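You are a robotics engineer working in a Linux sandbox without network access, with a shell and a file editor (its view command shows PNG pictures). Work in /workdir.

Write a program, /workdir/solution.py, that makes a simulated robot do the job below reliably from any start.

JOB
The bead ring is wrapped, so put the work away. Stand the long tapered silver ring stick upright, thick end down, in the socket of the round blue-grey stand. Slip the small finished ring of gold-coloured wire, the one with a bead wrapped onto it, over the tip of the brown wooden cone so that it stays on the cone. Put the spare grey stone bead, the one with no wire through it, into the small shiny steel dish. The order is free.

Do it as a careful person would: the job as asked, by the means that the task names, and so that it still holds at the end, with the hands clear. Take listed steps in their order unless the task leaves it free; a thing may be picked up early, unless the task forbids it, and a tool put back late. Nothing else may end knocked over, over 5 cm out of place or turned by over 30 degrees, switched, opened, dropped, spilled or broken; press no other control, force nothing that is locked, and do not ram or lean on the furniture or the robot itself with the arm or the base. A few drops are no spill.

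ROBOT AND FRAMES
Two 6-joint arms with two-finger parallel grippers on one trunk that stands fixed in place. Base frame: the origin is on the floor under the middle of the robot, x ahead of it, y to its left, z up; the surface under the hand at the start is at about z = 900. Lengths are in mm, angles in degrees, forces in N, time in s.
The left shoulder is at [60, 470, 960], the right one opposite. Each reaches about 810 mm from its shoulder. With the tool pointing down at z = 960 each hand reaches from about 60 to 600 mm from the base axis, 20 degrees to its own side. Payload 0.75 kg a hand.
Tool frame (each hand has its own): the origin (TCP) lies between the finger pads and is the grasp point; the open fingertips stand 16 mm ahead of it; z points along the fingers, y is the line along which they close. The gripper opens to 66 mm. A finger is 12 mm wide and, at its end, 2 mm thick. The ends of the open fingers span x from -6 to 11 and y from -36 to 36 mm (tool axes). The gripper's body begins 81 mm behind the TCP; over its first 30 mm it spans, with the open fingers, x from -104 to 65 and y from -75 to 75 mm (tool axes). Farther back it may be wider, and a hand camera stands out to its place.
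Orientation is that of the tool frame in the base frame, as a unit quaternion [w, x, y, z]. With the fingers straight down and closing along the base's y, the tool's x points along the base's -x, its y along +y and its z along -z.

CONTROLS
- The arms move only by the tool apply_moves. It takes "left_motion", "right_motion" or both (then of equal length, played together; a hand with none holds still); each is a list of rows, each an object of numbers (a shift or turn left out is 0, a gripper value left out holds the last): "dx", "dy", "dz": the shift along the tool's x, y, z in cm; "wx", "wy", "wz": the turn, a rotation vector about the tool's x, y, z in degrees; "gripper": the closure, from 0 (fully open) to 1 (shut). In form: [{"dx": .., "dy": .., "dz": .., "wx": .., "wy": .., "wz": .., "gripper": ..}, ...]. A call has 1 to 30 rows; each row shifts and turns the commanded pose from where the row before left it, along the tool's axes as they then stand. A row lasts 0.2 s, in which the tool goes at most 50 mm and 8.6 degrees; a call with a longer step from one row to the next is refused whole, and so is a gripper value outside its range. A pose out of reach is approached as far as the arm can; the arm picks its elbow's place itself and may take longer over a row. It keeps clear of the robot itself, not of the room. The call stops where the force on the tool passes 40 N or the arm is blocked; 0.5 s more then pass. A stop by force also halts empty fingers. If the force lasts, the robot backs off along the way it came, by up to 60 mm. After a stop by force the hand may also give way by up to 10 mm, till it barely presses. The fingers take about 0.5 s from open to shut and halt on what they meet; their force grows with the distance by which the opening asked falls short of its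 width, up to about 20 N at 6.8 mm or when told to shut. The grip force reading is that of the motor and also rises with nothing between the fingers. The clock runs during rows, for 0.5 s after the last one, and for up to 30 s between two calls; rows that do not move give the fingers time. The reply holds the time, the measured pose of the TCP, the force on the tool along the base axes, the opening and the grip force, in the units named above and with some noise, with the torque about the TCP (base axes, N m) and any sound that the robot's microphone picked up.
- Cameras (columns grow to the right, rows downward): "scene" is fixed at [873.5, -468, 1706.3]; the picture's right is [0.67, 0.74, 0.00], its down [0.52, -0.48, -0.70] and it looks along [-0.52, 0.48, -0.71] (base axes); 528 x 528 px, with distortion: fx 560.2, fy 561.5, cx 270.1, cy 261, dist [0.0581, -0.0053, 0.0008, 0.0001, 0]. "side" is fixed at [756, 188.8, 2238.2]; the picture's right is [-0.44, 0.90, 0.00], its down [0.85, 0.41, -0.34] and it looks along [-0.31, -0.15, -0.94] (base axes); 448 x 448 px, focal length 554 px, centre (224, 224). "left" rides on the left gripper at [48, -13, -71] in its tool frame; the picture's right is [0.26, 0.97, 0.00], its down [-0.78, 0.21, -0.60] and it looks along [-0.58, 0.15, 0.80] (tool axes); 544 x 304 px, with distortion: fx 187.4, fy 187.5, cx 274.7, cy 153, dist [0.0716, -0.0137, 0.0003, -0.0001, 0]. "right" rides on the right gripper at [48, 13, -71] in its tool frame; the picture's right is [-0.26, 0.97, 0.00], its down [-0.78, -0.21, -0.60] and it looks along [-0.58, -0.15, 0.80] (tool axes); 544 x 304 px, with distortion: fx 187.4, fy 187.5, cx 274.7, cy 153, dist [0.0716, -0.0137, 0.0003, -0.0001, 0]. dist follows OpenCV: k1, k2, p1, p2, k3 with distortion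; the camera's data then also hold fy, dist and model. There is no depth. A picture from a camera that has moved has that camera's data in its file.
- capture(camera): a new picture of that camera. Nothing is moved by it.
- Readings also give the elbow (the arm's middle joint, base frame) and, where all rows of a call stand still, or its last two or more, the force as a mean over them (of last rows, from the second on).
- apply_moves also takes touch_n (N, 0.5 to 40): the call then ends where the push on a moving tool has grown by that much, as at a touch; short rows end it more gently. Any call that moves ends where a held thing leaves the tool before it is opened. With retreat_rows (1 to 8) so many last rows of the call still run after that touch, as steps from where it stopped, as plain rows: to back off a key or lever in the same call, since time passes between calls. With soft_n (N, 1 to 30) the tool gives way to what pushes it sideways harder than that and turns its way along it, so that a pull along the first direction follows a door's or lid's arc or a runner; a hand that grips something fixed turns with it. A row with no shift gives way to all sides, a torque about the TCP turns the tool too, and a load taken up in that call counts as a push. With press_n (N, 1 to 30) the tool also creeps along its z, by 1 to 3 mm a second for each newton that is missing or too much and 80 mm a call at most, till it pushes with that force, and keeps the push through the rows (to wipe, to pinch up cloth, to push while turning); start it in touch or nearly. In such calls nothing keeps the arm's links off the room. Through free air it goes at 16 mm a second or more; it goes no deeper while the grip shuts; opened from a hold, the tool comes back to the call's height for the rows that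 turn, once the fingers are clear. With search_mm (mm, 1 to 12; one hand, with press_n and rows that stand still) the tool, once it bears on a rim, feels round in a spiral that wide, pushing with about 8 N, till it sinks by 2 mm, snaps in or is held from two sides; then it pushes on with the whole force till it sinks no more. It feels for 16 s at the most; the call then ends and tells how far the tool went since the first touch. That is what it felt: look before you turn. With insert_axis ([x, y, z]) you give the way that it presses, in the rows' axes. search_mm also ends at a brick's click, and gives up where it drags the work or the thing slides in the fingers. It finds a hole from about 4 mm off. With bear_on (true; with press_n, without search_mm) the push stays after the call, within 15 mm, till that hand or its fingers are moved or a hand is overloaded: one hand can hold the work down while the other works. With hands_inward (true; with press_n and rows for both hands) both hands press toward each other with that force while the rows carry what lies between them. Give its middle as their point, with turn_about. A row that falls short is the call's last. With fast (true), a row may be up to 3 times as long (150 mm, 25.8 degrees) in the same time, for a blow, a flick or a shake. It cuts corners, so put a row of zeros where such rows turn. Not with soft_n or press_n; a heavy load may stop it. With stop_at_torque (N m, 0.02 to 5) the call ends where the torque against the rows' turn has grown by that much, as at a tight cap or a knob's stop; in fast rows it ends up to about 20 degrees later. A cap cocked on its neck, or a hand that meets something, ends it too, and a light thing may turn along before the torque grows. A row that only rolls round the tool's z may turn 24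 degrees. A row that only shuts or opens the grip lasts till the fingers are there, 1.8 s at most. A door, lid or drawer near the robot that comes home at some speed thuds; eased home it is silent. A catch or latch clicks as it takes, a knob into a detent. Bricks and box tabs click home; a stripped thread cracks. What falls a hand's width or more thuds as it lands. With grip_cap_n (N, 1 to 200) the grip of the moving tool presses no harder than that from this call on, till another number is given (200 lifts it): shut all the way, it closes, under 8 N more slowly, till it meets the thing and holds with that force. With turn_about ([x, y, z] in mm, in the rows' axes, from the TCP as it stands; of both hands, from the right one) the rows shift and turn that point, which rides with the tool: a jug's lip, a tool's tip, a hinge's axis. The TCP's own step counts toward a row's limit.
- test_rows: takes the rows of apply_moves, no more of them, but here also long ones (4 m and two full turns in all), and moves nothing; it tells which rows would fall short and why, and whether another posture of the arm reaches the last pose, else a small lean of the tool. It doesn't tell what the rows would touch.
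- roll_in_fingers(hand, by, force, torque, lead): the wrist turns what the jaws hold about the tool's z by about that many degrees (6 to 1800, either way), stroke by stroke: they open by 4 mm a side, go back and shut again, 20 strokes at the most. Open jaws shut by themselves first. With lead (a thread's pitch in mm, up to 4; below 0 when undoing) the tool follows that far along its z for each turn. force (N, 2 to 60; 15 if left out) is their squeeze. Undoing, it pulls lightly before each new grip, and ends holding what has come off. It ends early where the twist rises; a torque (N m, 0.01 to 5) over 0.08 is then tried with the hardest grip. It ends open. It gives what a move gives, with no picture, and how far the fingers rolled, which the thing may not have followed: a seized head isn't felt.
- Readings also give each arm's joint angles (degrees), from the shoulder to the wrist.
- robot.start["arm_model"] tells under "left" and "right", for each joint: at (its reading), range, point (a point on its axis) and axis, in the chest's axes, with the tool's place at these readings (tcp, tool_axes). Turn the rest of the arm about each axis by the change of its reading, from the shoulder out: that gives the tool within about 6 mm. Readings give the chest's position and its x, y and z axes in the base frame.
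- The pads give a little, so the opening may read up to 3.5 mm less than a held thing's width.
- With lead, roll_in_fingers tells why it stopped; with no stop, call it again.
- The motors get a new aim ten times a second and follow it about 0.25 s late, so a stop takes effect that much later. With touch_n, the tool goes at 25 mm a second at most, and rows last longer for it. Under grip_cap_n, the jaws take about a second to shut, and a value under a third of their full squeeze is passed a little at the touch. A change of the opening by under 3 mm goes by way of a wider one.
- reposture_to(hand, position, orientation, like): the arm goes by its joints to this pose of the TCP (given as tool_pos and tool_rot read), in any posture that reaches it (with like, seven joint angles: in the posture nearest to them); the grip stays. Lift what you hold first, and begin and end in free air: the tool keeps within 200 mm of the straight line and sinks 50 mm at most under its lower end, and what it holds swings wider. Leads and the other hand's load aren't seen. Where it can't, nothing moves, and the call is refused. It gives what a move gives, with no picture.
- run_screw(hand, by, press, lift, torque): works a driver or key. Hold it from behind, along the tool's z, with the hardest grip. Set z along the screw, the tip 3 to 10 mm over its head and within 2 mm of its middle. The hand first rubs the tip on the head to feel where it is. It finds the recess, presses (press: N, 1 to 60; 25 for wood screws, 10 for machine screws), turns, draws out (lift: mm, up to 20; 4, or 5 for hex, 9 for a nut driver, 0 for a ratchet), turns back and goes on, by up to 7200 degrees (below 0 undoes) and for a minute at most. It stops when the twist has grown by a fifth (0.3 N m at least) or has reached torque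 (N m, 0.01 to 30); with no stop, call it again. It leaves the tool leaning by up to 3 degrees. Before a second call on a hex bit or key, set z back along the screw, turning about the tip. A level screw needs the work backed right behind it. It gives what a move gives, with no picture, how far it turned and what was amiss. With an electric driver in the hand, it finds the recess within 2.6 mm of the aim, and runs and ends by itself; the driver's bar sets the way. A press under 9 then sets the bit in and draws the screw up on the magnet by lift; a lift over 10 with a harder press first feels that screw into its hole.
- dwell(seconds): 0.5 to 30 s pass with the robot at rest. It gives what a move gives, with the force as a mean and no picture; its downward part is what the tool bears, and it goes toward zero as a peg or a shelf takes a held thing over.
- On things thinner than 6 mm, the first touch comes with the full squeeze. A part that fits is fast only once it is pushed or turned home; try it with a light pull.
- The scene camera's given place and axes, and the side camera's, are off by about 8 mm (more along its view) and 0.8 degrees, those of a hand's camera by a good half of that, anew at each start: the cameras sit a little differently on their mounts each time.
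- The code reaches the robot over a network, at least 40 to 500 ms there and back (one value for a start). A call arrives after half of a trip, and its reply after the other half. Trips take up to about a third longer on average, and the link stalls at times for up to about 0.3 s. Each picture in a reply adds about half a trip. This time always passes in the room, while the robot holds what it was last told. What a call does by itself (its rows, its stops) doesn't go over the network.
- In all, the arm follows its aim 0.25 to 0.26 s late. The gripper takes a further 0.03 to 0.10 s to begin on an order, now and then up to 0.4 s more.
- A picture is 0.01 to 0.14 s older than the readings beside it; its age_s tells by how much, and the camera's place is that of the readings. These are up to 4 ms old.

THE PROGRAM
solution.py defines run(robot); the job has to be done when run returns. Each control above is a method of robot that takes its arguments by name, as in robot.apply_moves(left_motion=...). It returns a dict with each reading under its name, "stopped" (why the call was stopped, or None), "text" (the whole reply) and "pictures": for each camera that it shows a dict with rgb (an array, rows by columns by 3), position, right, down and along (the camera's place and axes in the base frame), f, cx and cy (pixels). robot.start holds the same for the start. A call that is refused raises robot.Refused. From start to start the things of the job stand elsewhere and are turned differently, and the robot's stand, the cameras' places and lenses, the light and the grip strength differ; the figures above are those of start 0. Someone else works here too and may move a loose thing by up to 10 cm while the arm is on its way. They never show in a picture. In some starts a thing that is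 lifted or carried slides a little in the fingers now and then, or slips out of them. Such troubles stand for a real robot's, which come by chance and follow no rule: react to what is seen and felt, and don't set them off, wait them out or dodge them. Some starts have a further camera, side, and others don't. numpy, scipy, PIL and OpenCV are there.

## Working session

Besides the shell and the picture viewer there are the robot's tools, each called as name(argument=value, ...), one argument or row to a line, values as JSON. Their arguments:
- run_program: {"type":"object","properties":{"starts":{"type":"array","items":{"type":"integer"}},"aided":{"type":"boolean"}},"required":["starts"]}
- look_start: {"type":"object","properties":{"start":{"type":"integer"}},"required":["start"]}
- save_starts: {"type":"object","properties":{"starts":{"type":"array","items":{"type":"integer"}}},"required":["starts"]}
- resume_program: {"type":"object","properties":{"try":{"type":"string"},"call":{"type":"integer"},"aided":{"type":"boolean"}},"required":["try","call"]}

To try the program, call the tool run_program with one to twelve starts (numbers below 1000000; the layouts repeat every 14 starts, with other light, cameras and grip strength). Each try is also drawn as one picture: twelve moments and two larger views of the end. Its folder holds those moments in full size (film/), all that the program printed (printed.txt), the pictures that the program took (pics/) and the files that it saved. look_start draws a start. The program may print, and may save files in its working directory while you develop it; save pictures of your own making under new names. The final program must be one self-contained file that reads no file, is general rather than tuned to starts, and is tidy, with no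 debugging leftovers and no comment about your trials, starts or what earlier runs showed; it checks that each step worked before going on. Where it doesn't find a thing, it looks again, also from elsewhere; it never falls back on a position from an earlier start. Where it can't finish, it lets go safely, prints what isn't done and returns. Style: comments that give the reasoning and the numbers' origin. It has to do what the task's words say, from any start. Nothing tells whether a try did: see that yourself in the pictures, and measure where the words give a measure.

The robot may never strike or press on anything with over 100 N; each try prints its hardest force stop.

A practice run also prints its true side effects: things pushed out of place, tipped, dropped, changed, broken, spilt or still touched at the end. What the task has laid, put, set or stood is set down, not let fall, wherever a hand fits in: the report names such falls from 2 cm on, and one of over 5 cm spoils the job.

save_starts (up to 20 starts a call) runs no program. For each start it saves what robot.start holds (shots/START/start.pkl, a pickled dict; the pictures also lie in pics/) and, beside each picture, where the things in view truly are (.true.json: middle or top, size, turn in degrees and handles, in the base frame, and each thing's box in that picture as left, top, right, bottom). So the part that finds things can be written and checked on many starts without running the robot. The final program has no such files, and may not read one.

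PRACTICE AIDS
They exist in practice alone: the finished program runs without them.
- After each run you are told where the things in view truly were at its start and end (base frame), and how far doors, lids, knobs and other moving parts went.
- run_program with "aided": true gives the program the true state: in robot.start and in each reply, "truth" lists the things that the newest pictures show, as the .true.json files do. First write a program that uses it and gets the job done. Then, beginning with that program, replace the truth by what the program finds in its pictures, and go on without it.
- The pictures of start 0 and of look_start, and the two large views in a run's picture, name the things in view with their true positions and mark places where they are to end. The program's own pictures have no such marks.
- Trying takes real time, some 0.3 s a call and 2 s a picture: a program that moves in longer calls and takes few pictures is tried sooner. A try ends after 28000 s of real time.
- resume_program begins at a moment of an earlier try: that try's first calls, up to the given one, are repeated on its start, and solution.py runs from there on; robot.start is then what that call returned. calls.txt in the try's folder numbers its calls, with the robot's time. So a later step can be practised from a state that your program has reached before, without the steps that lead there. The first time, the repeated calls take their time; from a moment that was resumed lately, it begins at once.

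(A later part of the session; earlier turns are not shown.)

run_program(
  starts=[200000,200001,200002,200003,200004,200005,200006,200007,200008,200009,200010,200011],
  aided=false,
)

```text
start 200000: the program ran to its end; ended at 344 s after 122 calls; force stops 0; side effects: none; picture: runs/029_start200000/film.png
truly, at the start (base frame, mm): stone bead middle [360.0, -69.0, 903.0], turned -169.0 degrees; weighing dish middle [460.0, -332.0, 915.0], turned -102.0 degrees; wrapped bead ring middle [245.0, 267.0, 904.0], turned 84.0 degrees; ring cone middle [465.0, 120.0, 939.0], turned -98.0 degrees; ring stick middle [645.0, -61.0, 910.0], turned -90.0 degrees; ring stick stand socket top [360.0, 80.0, 912.0], turned -90.0 degrees; ring stick stand middle [360.0, 80.0, 930.0], turned -90.0 degrees; wire tail middle [221.0, 279.0, 901.0], turned 85.0 degrees
truly, at the end (base frame, mm): stone bead middle [459.0, -333.0, 907.0], turned -161.0 degrees; weighing dish middle [460.0, -332.0, 915.0], turned -102.0 degrees; wrapped bead ring middle [463.0, 122.0, 943.0], turned 138.0 degrees; ring cone middle [465.0, 120.0, 939.0], turned -98.0 degrees; ring stick middle [360.0, 80.0, 1057.0], turned -36.0 degrees; ring stick stand socket top [360.0, 80.0, 912.0], turned -90.0 degrees; steel bench block middle [630.0, 500.0, 909.0], turned -82.0 degrees; measuring drawer middle [456.0, -595.0, 767.0], slid to 0.0 (shut 0.0, open 340.0)
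truly, parts that move: measuring drawer slides from 0 (shut) to 340 (open) mm: 0 at the start, 0 to 0 on the way, 0 at the end; wire nippers handle turns from 20 (shut) to 0 (open) degrees: 20 at the start, 20 to 20 on the way, 20 at the end; chain-nose pliers handle turns from 34 (shut) to 0 (open) degrees: 34 at the start, 34 to 34 on the way, 34 at the end

start 200001: the program ran to its end; ended at 429 s after 160 calls; force stops 0; side effects: none; picture: runs/029_start200001/film.png
truly, at the start (base frame, mm): stone bead middle [374.0, -233.0, 903.0], turned -137.0 degrees; weighing dish middle [305.0, -228.0, 915.0], turned -8.0 degrees; wrapped bead ring middle [262.0, 201.0, 904.0], turned 58.0 degrees; ring cone middle [481.0, 54.0, 939.0], turned 80.0 degrees; ring stick middle [645.0, -111.0, 910.0], turned -90.0 degrees; ring stick stand socket top [360.0, 30.0, 912.0], turned -90.0 degrees; ring stick stand middle [360.0, 30.0, 930.0], turned -90.0 degrees
truly, at the end (base frame, mm): stone bead middle [305.0, -227.0, 907.0], turned 40.0 degrees; weighing dish middle [305.0, -228.0, 915.0], turned -8.0 degrees; wrapped bead ring middle [565.0, 45.0, 944.0], turned 138.0 degrees; ring cone middle [567.0, 43.0, 939.0], turned 80.0 degrees; ring stick middle [360.0, 30.0, 1057.0], turned -39.0 degrees; ring stick stand socket top [360.0, 30.0, 912.0], turned -90.0 degrees; steel bench block middle [630.0, 450.0, 909.0], turned -82.0 degrees; rawhide mallet middle [563.0, 641.0, 919.0], turned 86.0 degrees; measuring drawer middle [456.0, -645.0, 767.0], slid to 0.0 (shut 0.0, open 340.0)
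truly, parts that move: measuring drawer slides from 0 (shut) to 340 (open) mm: 0 at the start, 0 to 0 on the way, 0 at the end; wire nippers handle turns from 20 (shut) to 0 (open) degrees: 20 at the start, 20 to 20 on the way, 20 at the end
Trouble: the fingers do not come to the bead

start 200002: the program ran to its end; ended at 295 s after 114 calls; force stops 0; side effects: none; picture: runs/029_start200002/film.png
truly, at the start (base frame, mm): stone bead middle [372.0, -311.0, 903.0], turned 133.0 degrees; weighing dish middle [458.0, -371.0, 915.0], turned -45.0 degrees; wrapped bead ring middle [300.0, 126.0, 904.0], turned 132.0 degrees; ring cone middle [423.0, 220.0, 939.0], turned -25.0 degrees; ring stick middle [645.0, -161.0, 910.0], turned -90.0 degrees; ring stick stand socket top [360.0, -20.0, 912.0], turned -90.0 degrees; ring stick stand middle [360.0, -20.0, 930.0], turned -90.0 degrees
truly, at the end (base frame, mm): stone bead middle [457.0, -370.0, 907.0], turned -169.0 degrees; weighing dish middle [458.0, -371.0, 915.0], turned -45.0 degrees; wrapped bead ring middle [420.0, 222.0, 942.0], turned 146.0 degrees; ring cone middle [423.0, 220.0, 939.0], turned -25.0 degrees; ring stick middle [360.0, -20.0, 1057.0], turned -41.0 degrees; ring stick stand socket top [360.0, -20.0, 912.0], turned -90.0 degrees; rawhide mallet middle [563.0, 591.0, 919.0], turned 86.0 degrees; steel bench block middle [630.0, 400.0, 909.0], turned -82.0 degrees
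truly, parts that move: rings drawer slides from 0 (shut) to 340 (open) mm: 0 at the start, 0 to 0 on the way, 0 at the end; green ring box lid turns from 0 (shut) to 95 (open) degrees: -0 at the start, -0 to -0 on the way, -0 at the end; chain-nose pliers handle turns from 34 (shut) to 0 (open) degrees: 34 at the start, 34 to 34 on the way, 34 at the end; wire nippers handle turns from 20 (shut) to 0 (open) degrees: 20 at the start, 20 to 20 on the way, 20 at the end; measuring drawer slides from 0 (shut) to 340 (open) mm: 0 at the start, 0 to 0 on the way, 0 at the end

start 200003: the program ran to its end; ended at 331 s after 119 calls; force stops 0; side effects: none; picture: runs/029_start200003/film.png
truly, at the start (base frame, mm): stone bead middle [285.0, -99.0, 903.0], turned -45.0 degrees; weighing dish middle [329.0, -239.0, 915.0], turned 71.0 degrees; wrapped bead ring middle [282.0, 14.0, 904.0], turned -162.0 degrees; ring cone middle [416.0, 153.0, 939.0], turned -112.0 degrees; ring stick middle [645.0, -111.0, 910.0], turned -90.0 degrees; ring stick stand socket top [360.0, 30.0, 912.0], turned -90.0 degrees; ring stick stand middle [360.0, 30.0, 930.0], turned -90.0 degrees; wire tail middle [281.0, -13.0, 903.0], turned -161.0 degrees
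truly, at the end (base frame, mm): stone bead middle [328.0, -240.0, 907.0], turned 40.0 degrees; weighing dish middle [329.0, -239.0, 915.0], turned 71.0 degrees; wrapped bead ring middle [413.0, 155.0, 942.0], turned 140.0 degrees; ring cone middle [416.0, 153.0, 939.0], turned -112.0 degrees; ring stick middle [360.0, 30.0, 1057.0], turned -38.0 degrees; ring stick stand socket top [360.0, 30.0, 912.0], turned -90.0 degrees; steel bench block middle [630.0, 450.0, 909.0], turned -82.0 degrees; wire tail middle [390.0, 142.0, 938.0], turned 139.0 degrees; measuring drawer middle [456.0, -645.0, 767.0], slid to 0.0 (shut 0.0, open 340.0)
truly, parts that move: measuring drawer slides from 0 (shut) to 340 (open) mm: 0 at the start, 0 to 0 on the way, 0 at the end; wire nippers handle turns from 20 (shut) to 0 (open) degrees: 20 at the start, 20 to 20 on the way, 20 at the end

start 200004: the program ran to its end; ended at 340 s after 137 calls; force stops 0; side effects: none; picture: runs/029_start200004/film.png
truly, at the start (base frame, mm): stone bead middle [255.0, -116.0, 903.0], turned -6.0 degrees; weighing dish middle [457.0, -153.0, 915.0], turned 130.0 degrees; wrapped bead ring middle [317.0, 301.0, 904.0], turned 0.0 degrees; ring cone middle [420.0, 323.0, 939.0], turned -112.0 degrees; ring stick middle [645.0, 39.0, 910.0], turned -90.0 degrees; ring stick stand socket top [360.0, 180.0, 912.0], turned -90.0 degrees; ring stick stand middle [360.0, 180.0, 930.0], turned -90.0 degrees
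truly, at the end (base frame, mm): stone bead middle [458.0, -152.0, 907.0], turned 38.0 degrees; weighing dish middle [457.0, -153.0, 915.0], turned 130.0 degrees; wrapped bead ring middle [344.0, 385.0, 943.0], turned 166.0 degrees; ring cone middle [347.0, 384.0, 939.0], turned -114.0 degrees; ring stick middle [360.0, 180.0, 1057.0], turned -138.0 degrees; ring stick stand socket top [360.0, 180.0, 912.0], turned -90.0 degrees; ring stick stand middle [360.0, 180.0, 930.0], turned -90.0 degrees; bench brush middle [641.0, -512.0, 907.0], turned 5.0 degrees
truly, parts that move: measuring drawer slides from 0 (shut) to 340 (open) mm: 0 at the start, 0 to 0 on the way, 0 at the end; chain-nose pliers handle turns from 34 (shut) to 0 (open) degrees: 34 at the start, 34 to 34 on the way, 34 at the end

start 200005: the program ran to its end; ended at 305 s after 119 calls; force stops 0; side effects: none; picture: runs/029_start200005/film.png
truly, at the start (base frame, mm): stone bead middle [285.0, -406.0, 903.0], turned -43.0 degrees; weighing dish middle [469.0, -376.0, 915.0], turned -32.0 degrees; wrapped bead ring middle [369.0, 69.0, 904.0], turned -59.0 degrees; ring cone middle [436.0, 23.0, 939.0], turned -107.0 degrees; ring stick middle [645.0, -211.0, 910.0], turned -90.0 degrees; ring stick stand socket top [360.0, -70.0, 912.0], turned -90.0 degrees; rawhide mallet middle [563.0, 541.0, 919.0], turned 86.0 degrees; steel bench block middle [630.0, 350.0, 909.0], turned -82.0 degrees; rings drawer middle [458.0, 445.0, 767.0], slid to 0.0 (shut 0.0, open 340.0); ring stick stand middle [360.0, -70.0, 930.0], turned -90.0 degrees; green ring box lid middle [720.0, 490.0, 932.0], turned to -0.0 degrees (shut 0.0, open 95.0); ring box middle [720.0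, 490.0, 912.0], turned -90.0 degrees
truly, at the end (base frame, mm): stone bead middle [471.0, -376.0, 907.0], turned 14.0 degrees; weighing dish middle [469.0, -376.0, 915.0], turned -32.0 degrees; wrapped bead ring middle [494.0, 3.0, 944.0], turned 5.0 degrees; ring cone middle [490.0, 2.0, 939.0], turned -109.0 degrees; ring stick middle [360.0, -70.0, 1057.0], turned -45.0 degrees; ring stick stand socket top [360.0, -70.0, 912.0], turned -90.0 degrees; rawhide mallet middle [563.0, 541.0, 919.0], turned 86.0 degrees; rings drawer middle [458.0, 445.0, 767.0], slid to 0.0 (shut 0.0, open 340.0); steel bench block middle [630.0, 350.0, 909.0], turned -82.0 degrees
truly, parts that move: rings drawer slides from 0 (shut) to 340 (open) mm: 0 at the start, 0 to 0 on the way, 0 at the end; green ring box lid turns from 0 (shut) to 95 (open) degrees: -0 at the start, -0 to -0 on the way, -0 at the end; wire nippers handle turns from 20 (shut) to 0 (open) degrees: 20 at the start, 20 to 20 on the way, 20 at the end; chain-nose pliers handle turns from 34 (shut) to 0 (open) degrees: 34 at the start, 34 to 34 on the way, 34 at the end; measuring drawer slides from 0 (shut) to 340 (open) mm: 0 at the start, 0 to 0 on the way, 0 at the end

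start 200006: the program ran to its end; ended at 285 s after 115 calls; force stops 0; side effects: none; picture: runs/029_start200006/film.png
truly, at the start (base frame, mm): stone bead middle [466.0, -262.0, 903.0], turned 144.0 degrees; weighing dish middle [417.0, -363.0, 915.0], turned 9.0 degrees; wrapped bead ring middle [304.0, 69.0, 904.0], turned 19.0 degrees; ring cone middle [471.0, 121.0, 939.0], turned 176.0 degrees; ring stick middle [645.0, -161.0, 910.0], turned -90.0 degrees; ring stick stand socket top [360.0, -20.0, 912.0], turned -90.0 degrees; ring stick stand middle [360.0, -20.0, 930.0], turned -90.0 degrees; rawhide mallet middle [563.0, 591.0, 919.0], turned 86.0 degrees; steel bench block middle [630.0, 400.0, 909.0], turned -82.0 degrees; green ring box lid middle [720.0, 540.0, 932.0], turned to -0.0 degrees (shut 0.0, open 95.0); ring box middle [720.0, 540.0, 912.0], turned -90.0 degrees
truly, at the end (base frame, mm): weighing dish middle [417.0, -363.0, 915.0], turned 9.0 degrees; wrapped bead ring middle [469.0, 124.0, 944.0], turned 134.0 degrees; ring cone middle [471.0, 121.0, 939.0], turned 176.0 degrees; ring stick middle [360.0, -20.0, 1057.0], turned -68.0 degrees; ring stick stand socket top [360.0, -20.0, 912.0], turned -90.0 degrees; rawhide mallet middle [563.0, 591.0, 919.0], turned 86.0 degrees; steel bench block middle [630.0, 400.0, 909.0], turned -82.0 degrees; wire tail middle [444.0, 113.0, 941.0], turned 132.0 degrees
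truly, parts that move: green ring box lid turns from 0 (shut) to 95 (open) degrees: -0 at the start, -0 to -0 on the way, -0 at the end; wire nippers handle turns from 20 (shut) to 0 (open) degrees: 20 at the start, 20 to 20 on the way, 20 at the end

start 200007: the program ran to its end; ended at 305 s after 120 calls; force stops 0; side effects: none; picture: runs/029_start200007/film.png
truly, at the start (base frame, mm): stone bead middle [388.0, -265.0, 903.0], turned 177.0 degrees; weighing dish middle [457.0, -388.0, 915.0], turned -176.0 degrees; wrapped bead ring middle [273.0, 142.0, 904.0], turned 138.0 degrees; ring cone middle [438.0, 170.0, 939.0], turned -166.0 degrees; ring stick middle [645.0, -211.0, 910.0], turned -90.0 degrees; ring stick stand socket top [360.0, -70.0, 912.0], turned -90.0 degrees; ring stick stand middle [360.0, -70.0, 930.0], turned -90.0 degrees
truly, at the end (base frame, mm): stone bead middle [455.0, -388.0, 907.0], turned -171.0 degrees; weighing dish middle [457.0, -388.0, 915.0], turned -176.0 degrees; wrapped bead ring middle [447.0, 122.0, 942.0], turned 134.0 degrees; ring cone middle [449.0, 120.0, 939.0], turned -173.0 degrees; ring stick middle [360.0, -69.0, 1057.0], turned -44.0 degrees; ring stick stand socket top [360.0, -70.0, 912.0], turned -90.0 degrees; rawhide mallet middle [563.0, 541.0, 919.0], turned 86.0 degrees; steel bench block middle [630.0, 350.0, 909.0], turned -82.0 degrees; wire tail middle [422.0, 111.0, 939.0], turned 133.0 degrees
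truly, parts that move: rings drawer slides from 0 (shut) to 340 (open) mm: 0 at the start, 0 to 0 on the way, 0 at the end; green ring box lid turns from 0 (shut) to 95 (open) degrees: -0 at the start, -0 to -0 on the way, -0 at the end; pliers drawer slides from 0 (shut) to 340 (open) mm: 0 at the start, 0 to 0 on the way, 0 at the end; wire nippers handle turns from 20 (shut) to 0 (open) degrees: 20 at the start, 20 to 20 on the way, 20 at the end; chain-nose pliers handle turns from 34 (shut) to 0 (open) degrees: 34 at the start, 34 to 34 on the way, 34 at the end

start 200008: the program ran to its end; ended at 315 s after 115 calls; force stops 0; side effects: none; picture: runs/029_start200008/film.png
truly, at the start (base frame, mm): stone bead middle [428.0, -210.0, 903.0], turned 122.0 degrees; weighing dish middle [300.0, -263.0, 915.0], turned -173.0 degrees; wrapped bead ring middle [369.0, 254.0, 904.0], turned -116.0 degrees; ring cone middle [438.0, 187.0, 939.0], turned 106.0 degrees; ring stick middle [645.0, -111.0, 910.0], turned -90.0 degrees; ring stick stand socket top [360.0, 30.0, 912.0], turned -90.0 degrees; ring stick stand middle [360.0, 30.0, 930.0], turned -90.0 degrees
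truly, at the end (base frame, mm): stone bead middle [301.0, -263.0, 907.0], turned -140.0 degrees; weighing dish middle [300.0, -263.0, 915.0], turned -173.0 degrees; wrapped bead ring middle [436.0, 189.0, 942.0], turned 136.0 degrees; ring cone middle [438.0, 187.0, 939.0], turned 106.0 degrees; ring stick middle [360.0, 30.0, 1057.0], turned -39.0 degrees; ring stick stand socket top [360.0, 30.0, 912.0], turned -90.0 degrees; wire tail middle [412.0, 177.0, 938.0], turned 135.0 degrees; measuring drawer middle [456.0, -645.0, 767.0], slid to 0.0 (shut 0.0, open 340.0)
truly, parts that move: measuring drawer slides from 0 (shut) to 340 (open) mm: 0 at the start, 0 to 0 on the way, 0 at the end; rings drawer slides from 0 (shut) to 340 (open) mm: 0 at the start, 0 to 0 on the way, 0 at the end; wire nippers handle turns from 20 (shut) to 0 (open) degrees: 20 at the start, 20 to 20 on the way, 20 at the end

start 200009: the program ran to its end; ended at 299 s after 114 calls; force stops 0; side effects: none; picture: runs/029_start200009/film.png
truly, at the start (base frame, mm): stone bead middle [304.0, -139.0, 903.0], turned -79.0 degrees; weighing dish middle [347.0, -366.0, 915.0], turned 91.0 degrees; wrapped bead ring middle [301.0, 119.0, 904.0], turned 74.0 degrees; ring cone middle [424.0, 191.0, 939.0], turned 7.0 degrees; ring stick middle [645.0, -161.0, 910.0], turned -90.0 degrees; ring stick stand socket top [360.0, -20.0, 912.0], turned -90.0 degrees; ring stick stand middle [360.0, -20.0, 930.0], turned -90.0 degrees
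truly, at the end (base frame, mm): stone bead middle [344.0, -365.0, 907.0], turned 19.0 degrees; weighing dish middle [347.0, -366.0, 915.0], turned 91.0 degrees; wrapped bead ring middle [421.0, 192.0, 942.0], turned 148.0 degrees; ring cone middle [424.0, 191.0, 939.0], turned 7.0 degrees; ring stick middle [360.0, -20.0, 1057.0], turned -43.0 degrees; ring stick stand socket top [360.0, -20.0, 912.0], turned -90.0 degrees; rawhide mallet middle [563.0, 591.0, 919.0], turned 86.0 degrees; steel bench block middle [630.0, 400.0, 909.0], turned -82.0 degrees
truly, parts that move: rings drawer slides from 0 (shut) to 340 (open) mm: 0 at the start, 0 to 0 on the way, 0 at the end; measuring drawer slides from 0 (shut) to 340 (open) mm: 0 at the start, 0 to 0 on the way, 0 at the end; finishing drawer slides from 0 (shut) to 340 (open) mm: 0 at the start, 0 to 0 on the way, 0 at the end; wire nippers handle turns from 20 (shut) to 0 (open) degrees: 20 at the start, 20 to 20 on the way, 20 at the end

start 200010: the program ran to its end; ended at 355 s after 126 calls; force stops 0; side effects: none; picture: runs/029_start200010/film.png
truly, at the start (base frame, mm): stone bead middle [382.0, -163.0, 903.0], turned 133.0 degrees; weighing dish middle [473.0, -393.0, 915.0], turned -168.0 degrees; wrapped bead ring middle [386.0, 133.0, 904.0], turned -111.0 degrees; ring cone middle [481.0, -12.0, 939.0], turned -1.0 degrees; ring stick middle [645.0, -161.0, 910.0], turned -90.0 degrees; ring stick stand socket top [360.0, -20.0, 912.0], turned -90.0 degrees; ring stick stand middle [360.0, -20.0, 930.0], turned -90.0 degrees
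truly, at the end (base frame, mm): stone bead middle [470.0, -379.0, 907.0], turned -165.0 degrees; weighing dish middle [473.0, -393.0, 915.0], turned -168.0 degrees; wrapped bead ring middle [480.0, -11.0, 944.0], turned 129.0 degrees; ring cone middle [482.0, -14.0, 939.0], turned -1.0 degrees; ring stick middle [360.0, -21.0, 1057.0], turned -41.0 degrees; ring stick stand socket top [360.0, -20.0, 912.0], turned -90.0 degrees; rawhide mallet middle [563.0, 591.0, 919.0], turned 86.0 degrees; steel bench block middle [630.0, 400.0, 909.0], turned -82.0 degrees
truly, parts that move: rings drawer slides from 0 (shut) to 340 (open) mm: 0 at the start, 0 to 0 on the way, 0 at the end; chain-nose pliers handle turns from 34 (shut) to 0 (open) degrees: 34 at the start, 34 to 34 on the way, 34 at the end; wire nippers handle turns from 20 (shut) to 0 (open) degrees: 20 at the start, 20 to 20 on the way, 20 at the end

start 200011: the program ran to its end; ended at 318 s after 126 calls; force stops 0; side effects: none; picture: runs/029_start200011/film.png
truly, at the start (base frame, mm): stone bead middle [441.0, -371.0, 903.0], turned 132.0 degrees; weighing dish middle [315.0, -342.0, 915.0], turned 16.0 degrees; wrapped bead ring middle [315.0, 105.0, 904.0], turned -99.0 degrees; ring cone middle [437.0, 197.0, 939.0], turned 20.0 degrees; ring stick middle [645.0, -161.0, 910.0], turned -90.0 degrees; ring stick stand socket top [360.0, -20.0, 912.0], turned -90.0 degrees; wire tail middle [339.0, 92.0, 903.0], turned -97.0 degrees; ring stick stand middle [360.0, -20.0, 930.0], turned -90.0 degrees
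truly, at the end (base frame, mm): stone bead middle [311.0, -340.0, 907.0], turned -154.0 degrees; weighing dish middle [315.0, -342.0, 915.0], turned 16.0 degrees; wrapped bead ring middle [469.0, 256.0, 942.0], turned 154.0 degrees; ring cone middle [472.0, 255.0, 939.0], turned 17.0 degrees; ring stick middle [360.0, -20.0, 1057.0], turned -42.0 degrees; ring stick stand socket top [360.0, -20.0, 912.0], turned -90.0 degrees; rawhide mallet middle [563.0, 591.0, 919.0], turned 86.0 degrees; steel bench block middle [630.0, 400.0, 909.0], turned -82.0 degrees
truly, parts that move: rings drawer slides from 0 (shut) to 340 (open) mm: 0 at the start, 0 to 0 on the way, 0 at the end; wire nippers handle turns from 20 (shut) to 0 (open) degrees: 20 at the start, 20 to 20 on the way, 20 at the end; green ring box lid turns from 0 (shut) to 95 (open) degrees: -0 at the start, -0 to -0 on the way, -0 at the end; chain-nose pliers handle turns from 34 (shut) to 0 (open) degrees: 34 at the start, 34 to 34 on the way, 34 at the end
```

```bash
cd /workdir; ls runs/029_start200006 runs/029_start200006/pics | head -80; cat runs/029_start200006/calls.txt | cut -c1-140 | head -50; cat mont.py
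```

```text
runs/029_start200006:
calls.txt
film
film.png
pics
printed.txt
solution.py

runs/029_start200006/pics:
000_left.json
000_left.png
000_right.json
000_right.png
000_scene.json
000_scene.png
000_side.json
000_side.png
004_left.json
004_left.png
007_left.json
007_left.png
012_right.json
012_right.png
015_right.json
015_right.png
018_right.json
018_right.png
020_right.json
020_right.png
023_right.json
023_right.png
028_right.json
028_right.png
033_right.json
033_right.png
036_right.json
036_right.png
041_right.json
041_right.png
045_left.json
045_left.png
047_left.json
047_left.png
050_left.json
050_left.png
053_left.json
053_left.png
058_left.json
058_left.png
062_left.json
062_left.png
065_left.json
065_left.png
067_left.json
067_left.png
069_left.json
069_left.png
074_left.json
074_left.png
078_right.json
078_right.png
081_right.json
081_right.png
083_right.json
083_right.png
089_right.json
089_right.png
098_right.json
098_right.png
100_right.json
100_right.png
106_right.json
106_right.png
113_left.json
113_left.png
116_left.json
116_left.png
121_left.json
121_left.png
125_left.json
1 4.0 s apply_moves
2 8.4 s apply_moves
3 8.5 s capture
4 15.4 s apply_moves
5 15.6 s capture
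6 22.8 s apply_moves
7 27.9 s apply_moves
8 28.0 s capture
9 40.3 s apply_moves
10 40.4 s capture
11 50.0 s apply_moves
12 50.1 s capture
13 54.4 s apply_moves
14 54.5 s capture
15 59.5 s apply_moves
16 59.6 s capture
17 62.3 s apply_moves
18 64.9 s apply_moves
19 66.8 s apply_moves
20 66.9 s capture
21 70.0 s apply_moves
22 72.4 s apply_moves
23 76.9 s apply_moves
24 77.0 s capture
25 80.3 s apply_moves
26 80.4 s capture
27 82.1 s apply_moves
28 84.5 s apply_moves
29 87.2 s apply_moves
30 87.3 s capture
31 91.2 s apply_moves
32 96.0 s apply_moves
33 96.1 s capture
34 99.4 s apply_moves
35 99.5 s capture
36 103.9 s apply_moves
37 104.0 s capture
38 110.7 s apply_moves
39 110.8 s capture
40 113.8 s apply_moves
41 116.4 s apply_moves
42 118.2 s apply_moves
43 118.3 s capture
44 122.1 s apply_moves
45 124.5 s apply_moves
46 124.6 s capture
47 131.2 s apply_moves
48 131.3 s capture
49 133.9 s apply_moves
50 134.0 s capture
import sys,cv2,numpy as np,glob
def mont(files,out,cols=3,scale=1,label=True):
    ims=[]
    for f in files:
        im=cv2.imread(f) if isinstance(f,str) else f
        if scale!=1: im=cv2.resize(im,None,fx=scale,fy=scale,interpolation=cv2.INTER_CUBIC if scale>1 else cv2.INTER_AREA)
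        if label and isinstance(f,str): cv2.putText(im,f.split('/')[-1][:-4],(3,14),0,0.5,(0,0,255),1)
        ims.append(im)
    h=max(i.shape[0] for i in ims); w=max(i.shape[1] for i in ims)
    ims=[cv2.copyMakeBorder(i,0,h-i.shape[0],0,w-i.shape[1],0) for i in ims]
    while len(ims)%cols: ims.append(np.zeros_like(ims[0]))
    cv2.imwrite(out,np.vstack([np.hstack(ims[k:k+cols]) for k in range(0,len(ims),cols)]))
if __name__=='__main__':
    mont(sys.argv[3:],'pics/m.png',int(sys.argv[1]),float(sys.argv[2]))
```

View /workdir/runs/029_start200006/film.png

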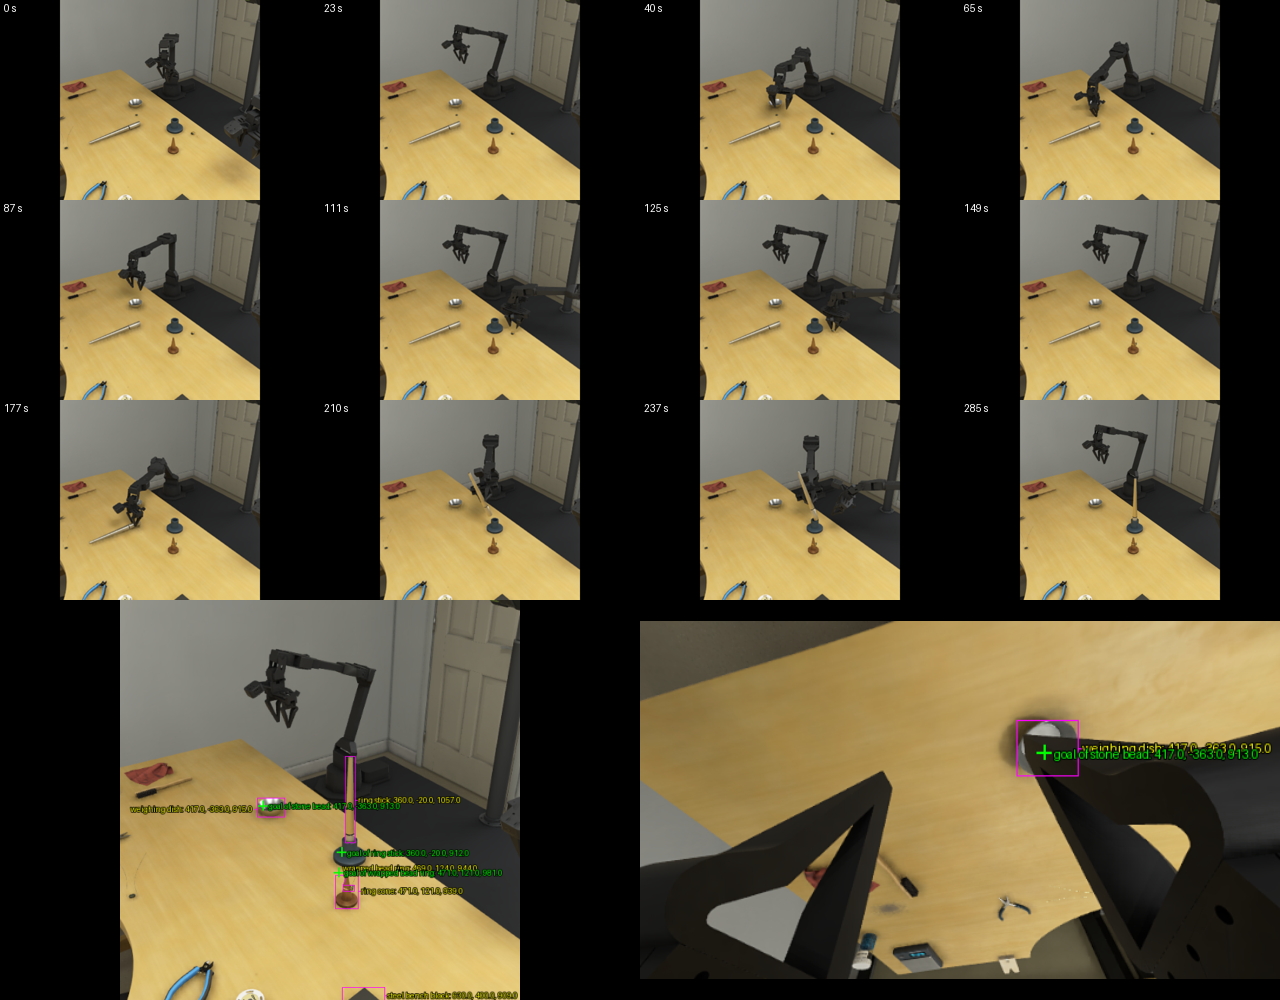

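```bash
cd /workdir; P=runs/029_start200006/pics; python3 mont.py 2 1.2 $P/033_right.png $P/036_right.png $P/041_right.png $P/078_right.png; cp pics/m.png pics/m_200006.png; ls runs/029_start200001/pics/*.png | head -30; head -60 runs/029_start200001/calls.txt | tr '\n' ';'
```

```text
runs/029_start200001/pics/000_left.png
runs/029_start200001/pics/000_right.png
runs/029_start200001/pics/000_scene.png
runs/029_start200001/pics/000_side.png
runs/029_start200001/pics/004_left.png
runs/029_start200001/pics/007_left.png
runs/029_start200001/pics/010_left.png
runs/029_start200001/pics/015_right.png
runs/029_start200001/pics/018_right.png
runs/029_start200001/pics/021_right.png
runs/029_start200001/pics/023_right.png
runs/029_start200001/pics/026_right.png
runs/029_start200001/pics/032_right.png
runs/029_start200001/pics/039_right.png
runs/029_start200001/pics/046_right.png
runs/029_start200001/pics/052_right.png
runs/029_start200001/pics/058_right.png
runs/029_start200001/pics/062_left.png
runs/029_start200001/pics/064_left.png
runs/029_start200001/pics/068_right.png
runs/029_start200001/pics/071_right.png
runs/029_start200001/pics/073_right.png
runs/029_start200001/pics/076_right.png
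runs/029_start200001/pics/080_right.png
runs/029_start200001/pics/086_right.png
runs/029_start200001/pics/092_right.png
runs/029_start200001/pics/094_right.png
runs/029_start200001/pics/099_right.png
runs/029_start200001/pics/102_right.png
runs/029_start200001/pics/105_left.png
1 5.1 s apply_moves;2 9.6 s apply_moves;3 9.9 s capture;4 14.4 s apply_moves;5 14.7 s capture;6 20.8 s apply_moves;7 21.1 s capture;8 28.0 s apply_moves;9 33.8 s apply_moves;10 34.1 s capture;11 45.5 s apply_moves;12 45.8 s capture;13 55.4 s apply_moves;14 55.7 s capture;15 59.8 s apply_moves;16 60.0 s capture;17 65.5 s apply_moves;18 65.8 s capture;19 68.6 s apply_moves;20 70.8 s apply_moves;21 73.6 s apply_moves;22 75.6 s apply_moves;23 75.9 s capture;24 78.6 s apply_moves;25 80.8 s apply_moves;26 83.9 s apply_moves;27 85.9 s apply_moves;28 86.2 s capture;29 88.8 s apply_moves;30 91.0 s apply_moves;31 94.2 s apply_moves;32 96.3 s apply_moves;33 96.6 s capture;34 99.3 s apply_moves;35 101.5 s apply_moves;36 104.5 s apply_moves;37 106.5 s apply_moves;38 106.8 s capture;39 109.3 s apply_moves;40 111.9 s apply_moves;41 115.4 s apply_moves;42 115.7 s capture;43 120.0 s apply_moves;44 125.5 s apply_moves;45 125.8 s capture;46 129.6 s apply_moves;47 129.8 s capture;48 135.3 s apply_moves;49 141.0 s apply_moves;50 141.3 s capture;51 145.7 s apply_moves;52 146.0 s capture;53 150.6 s apply_moves;54 150.9 s capture;55 154.3 s apply_moves;56 154.6 s capture;57 162.6 s apply_moves;58 164.4 s apply_moves;59 164.7 s capture;60 167.3 s apply_moves;
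```

View /workdir/pics/m_200006.png

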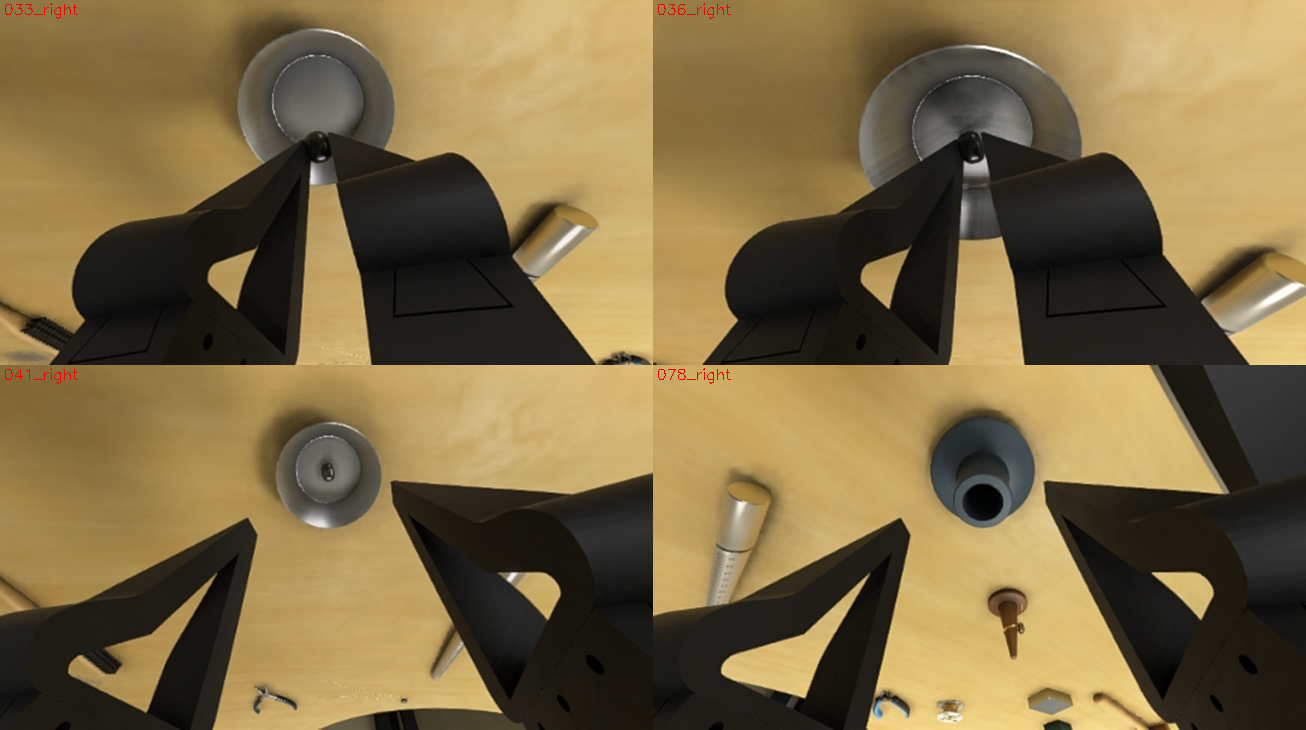

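```bash
cd /workdir; P=runs/029_start200001/pics; python3 mont.py 3 0.85 $P/023_right.png $P/026_right.png $P/032_right.png $P/039_right.png $P/046_right.png $P/052_right.png $P/076_right.png $P/080_right.png $P/086_right.png $P/092_right.png $P/094_right.png $P/099_right.png; cp pics/m.png pics/m_200001.png
```

```text
(no output)
```

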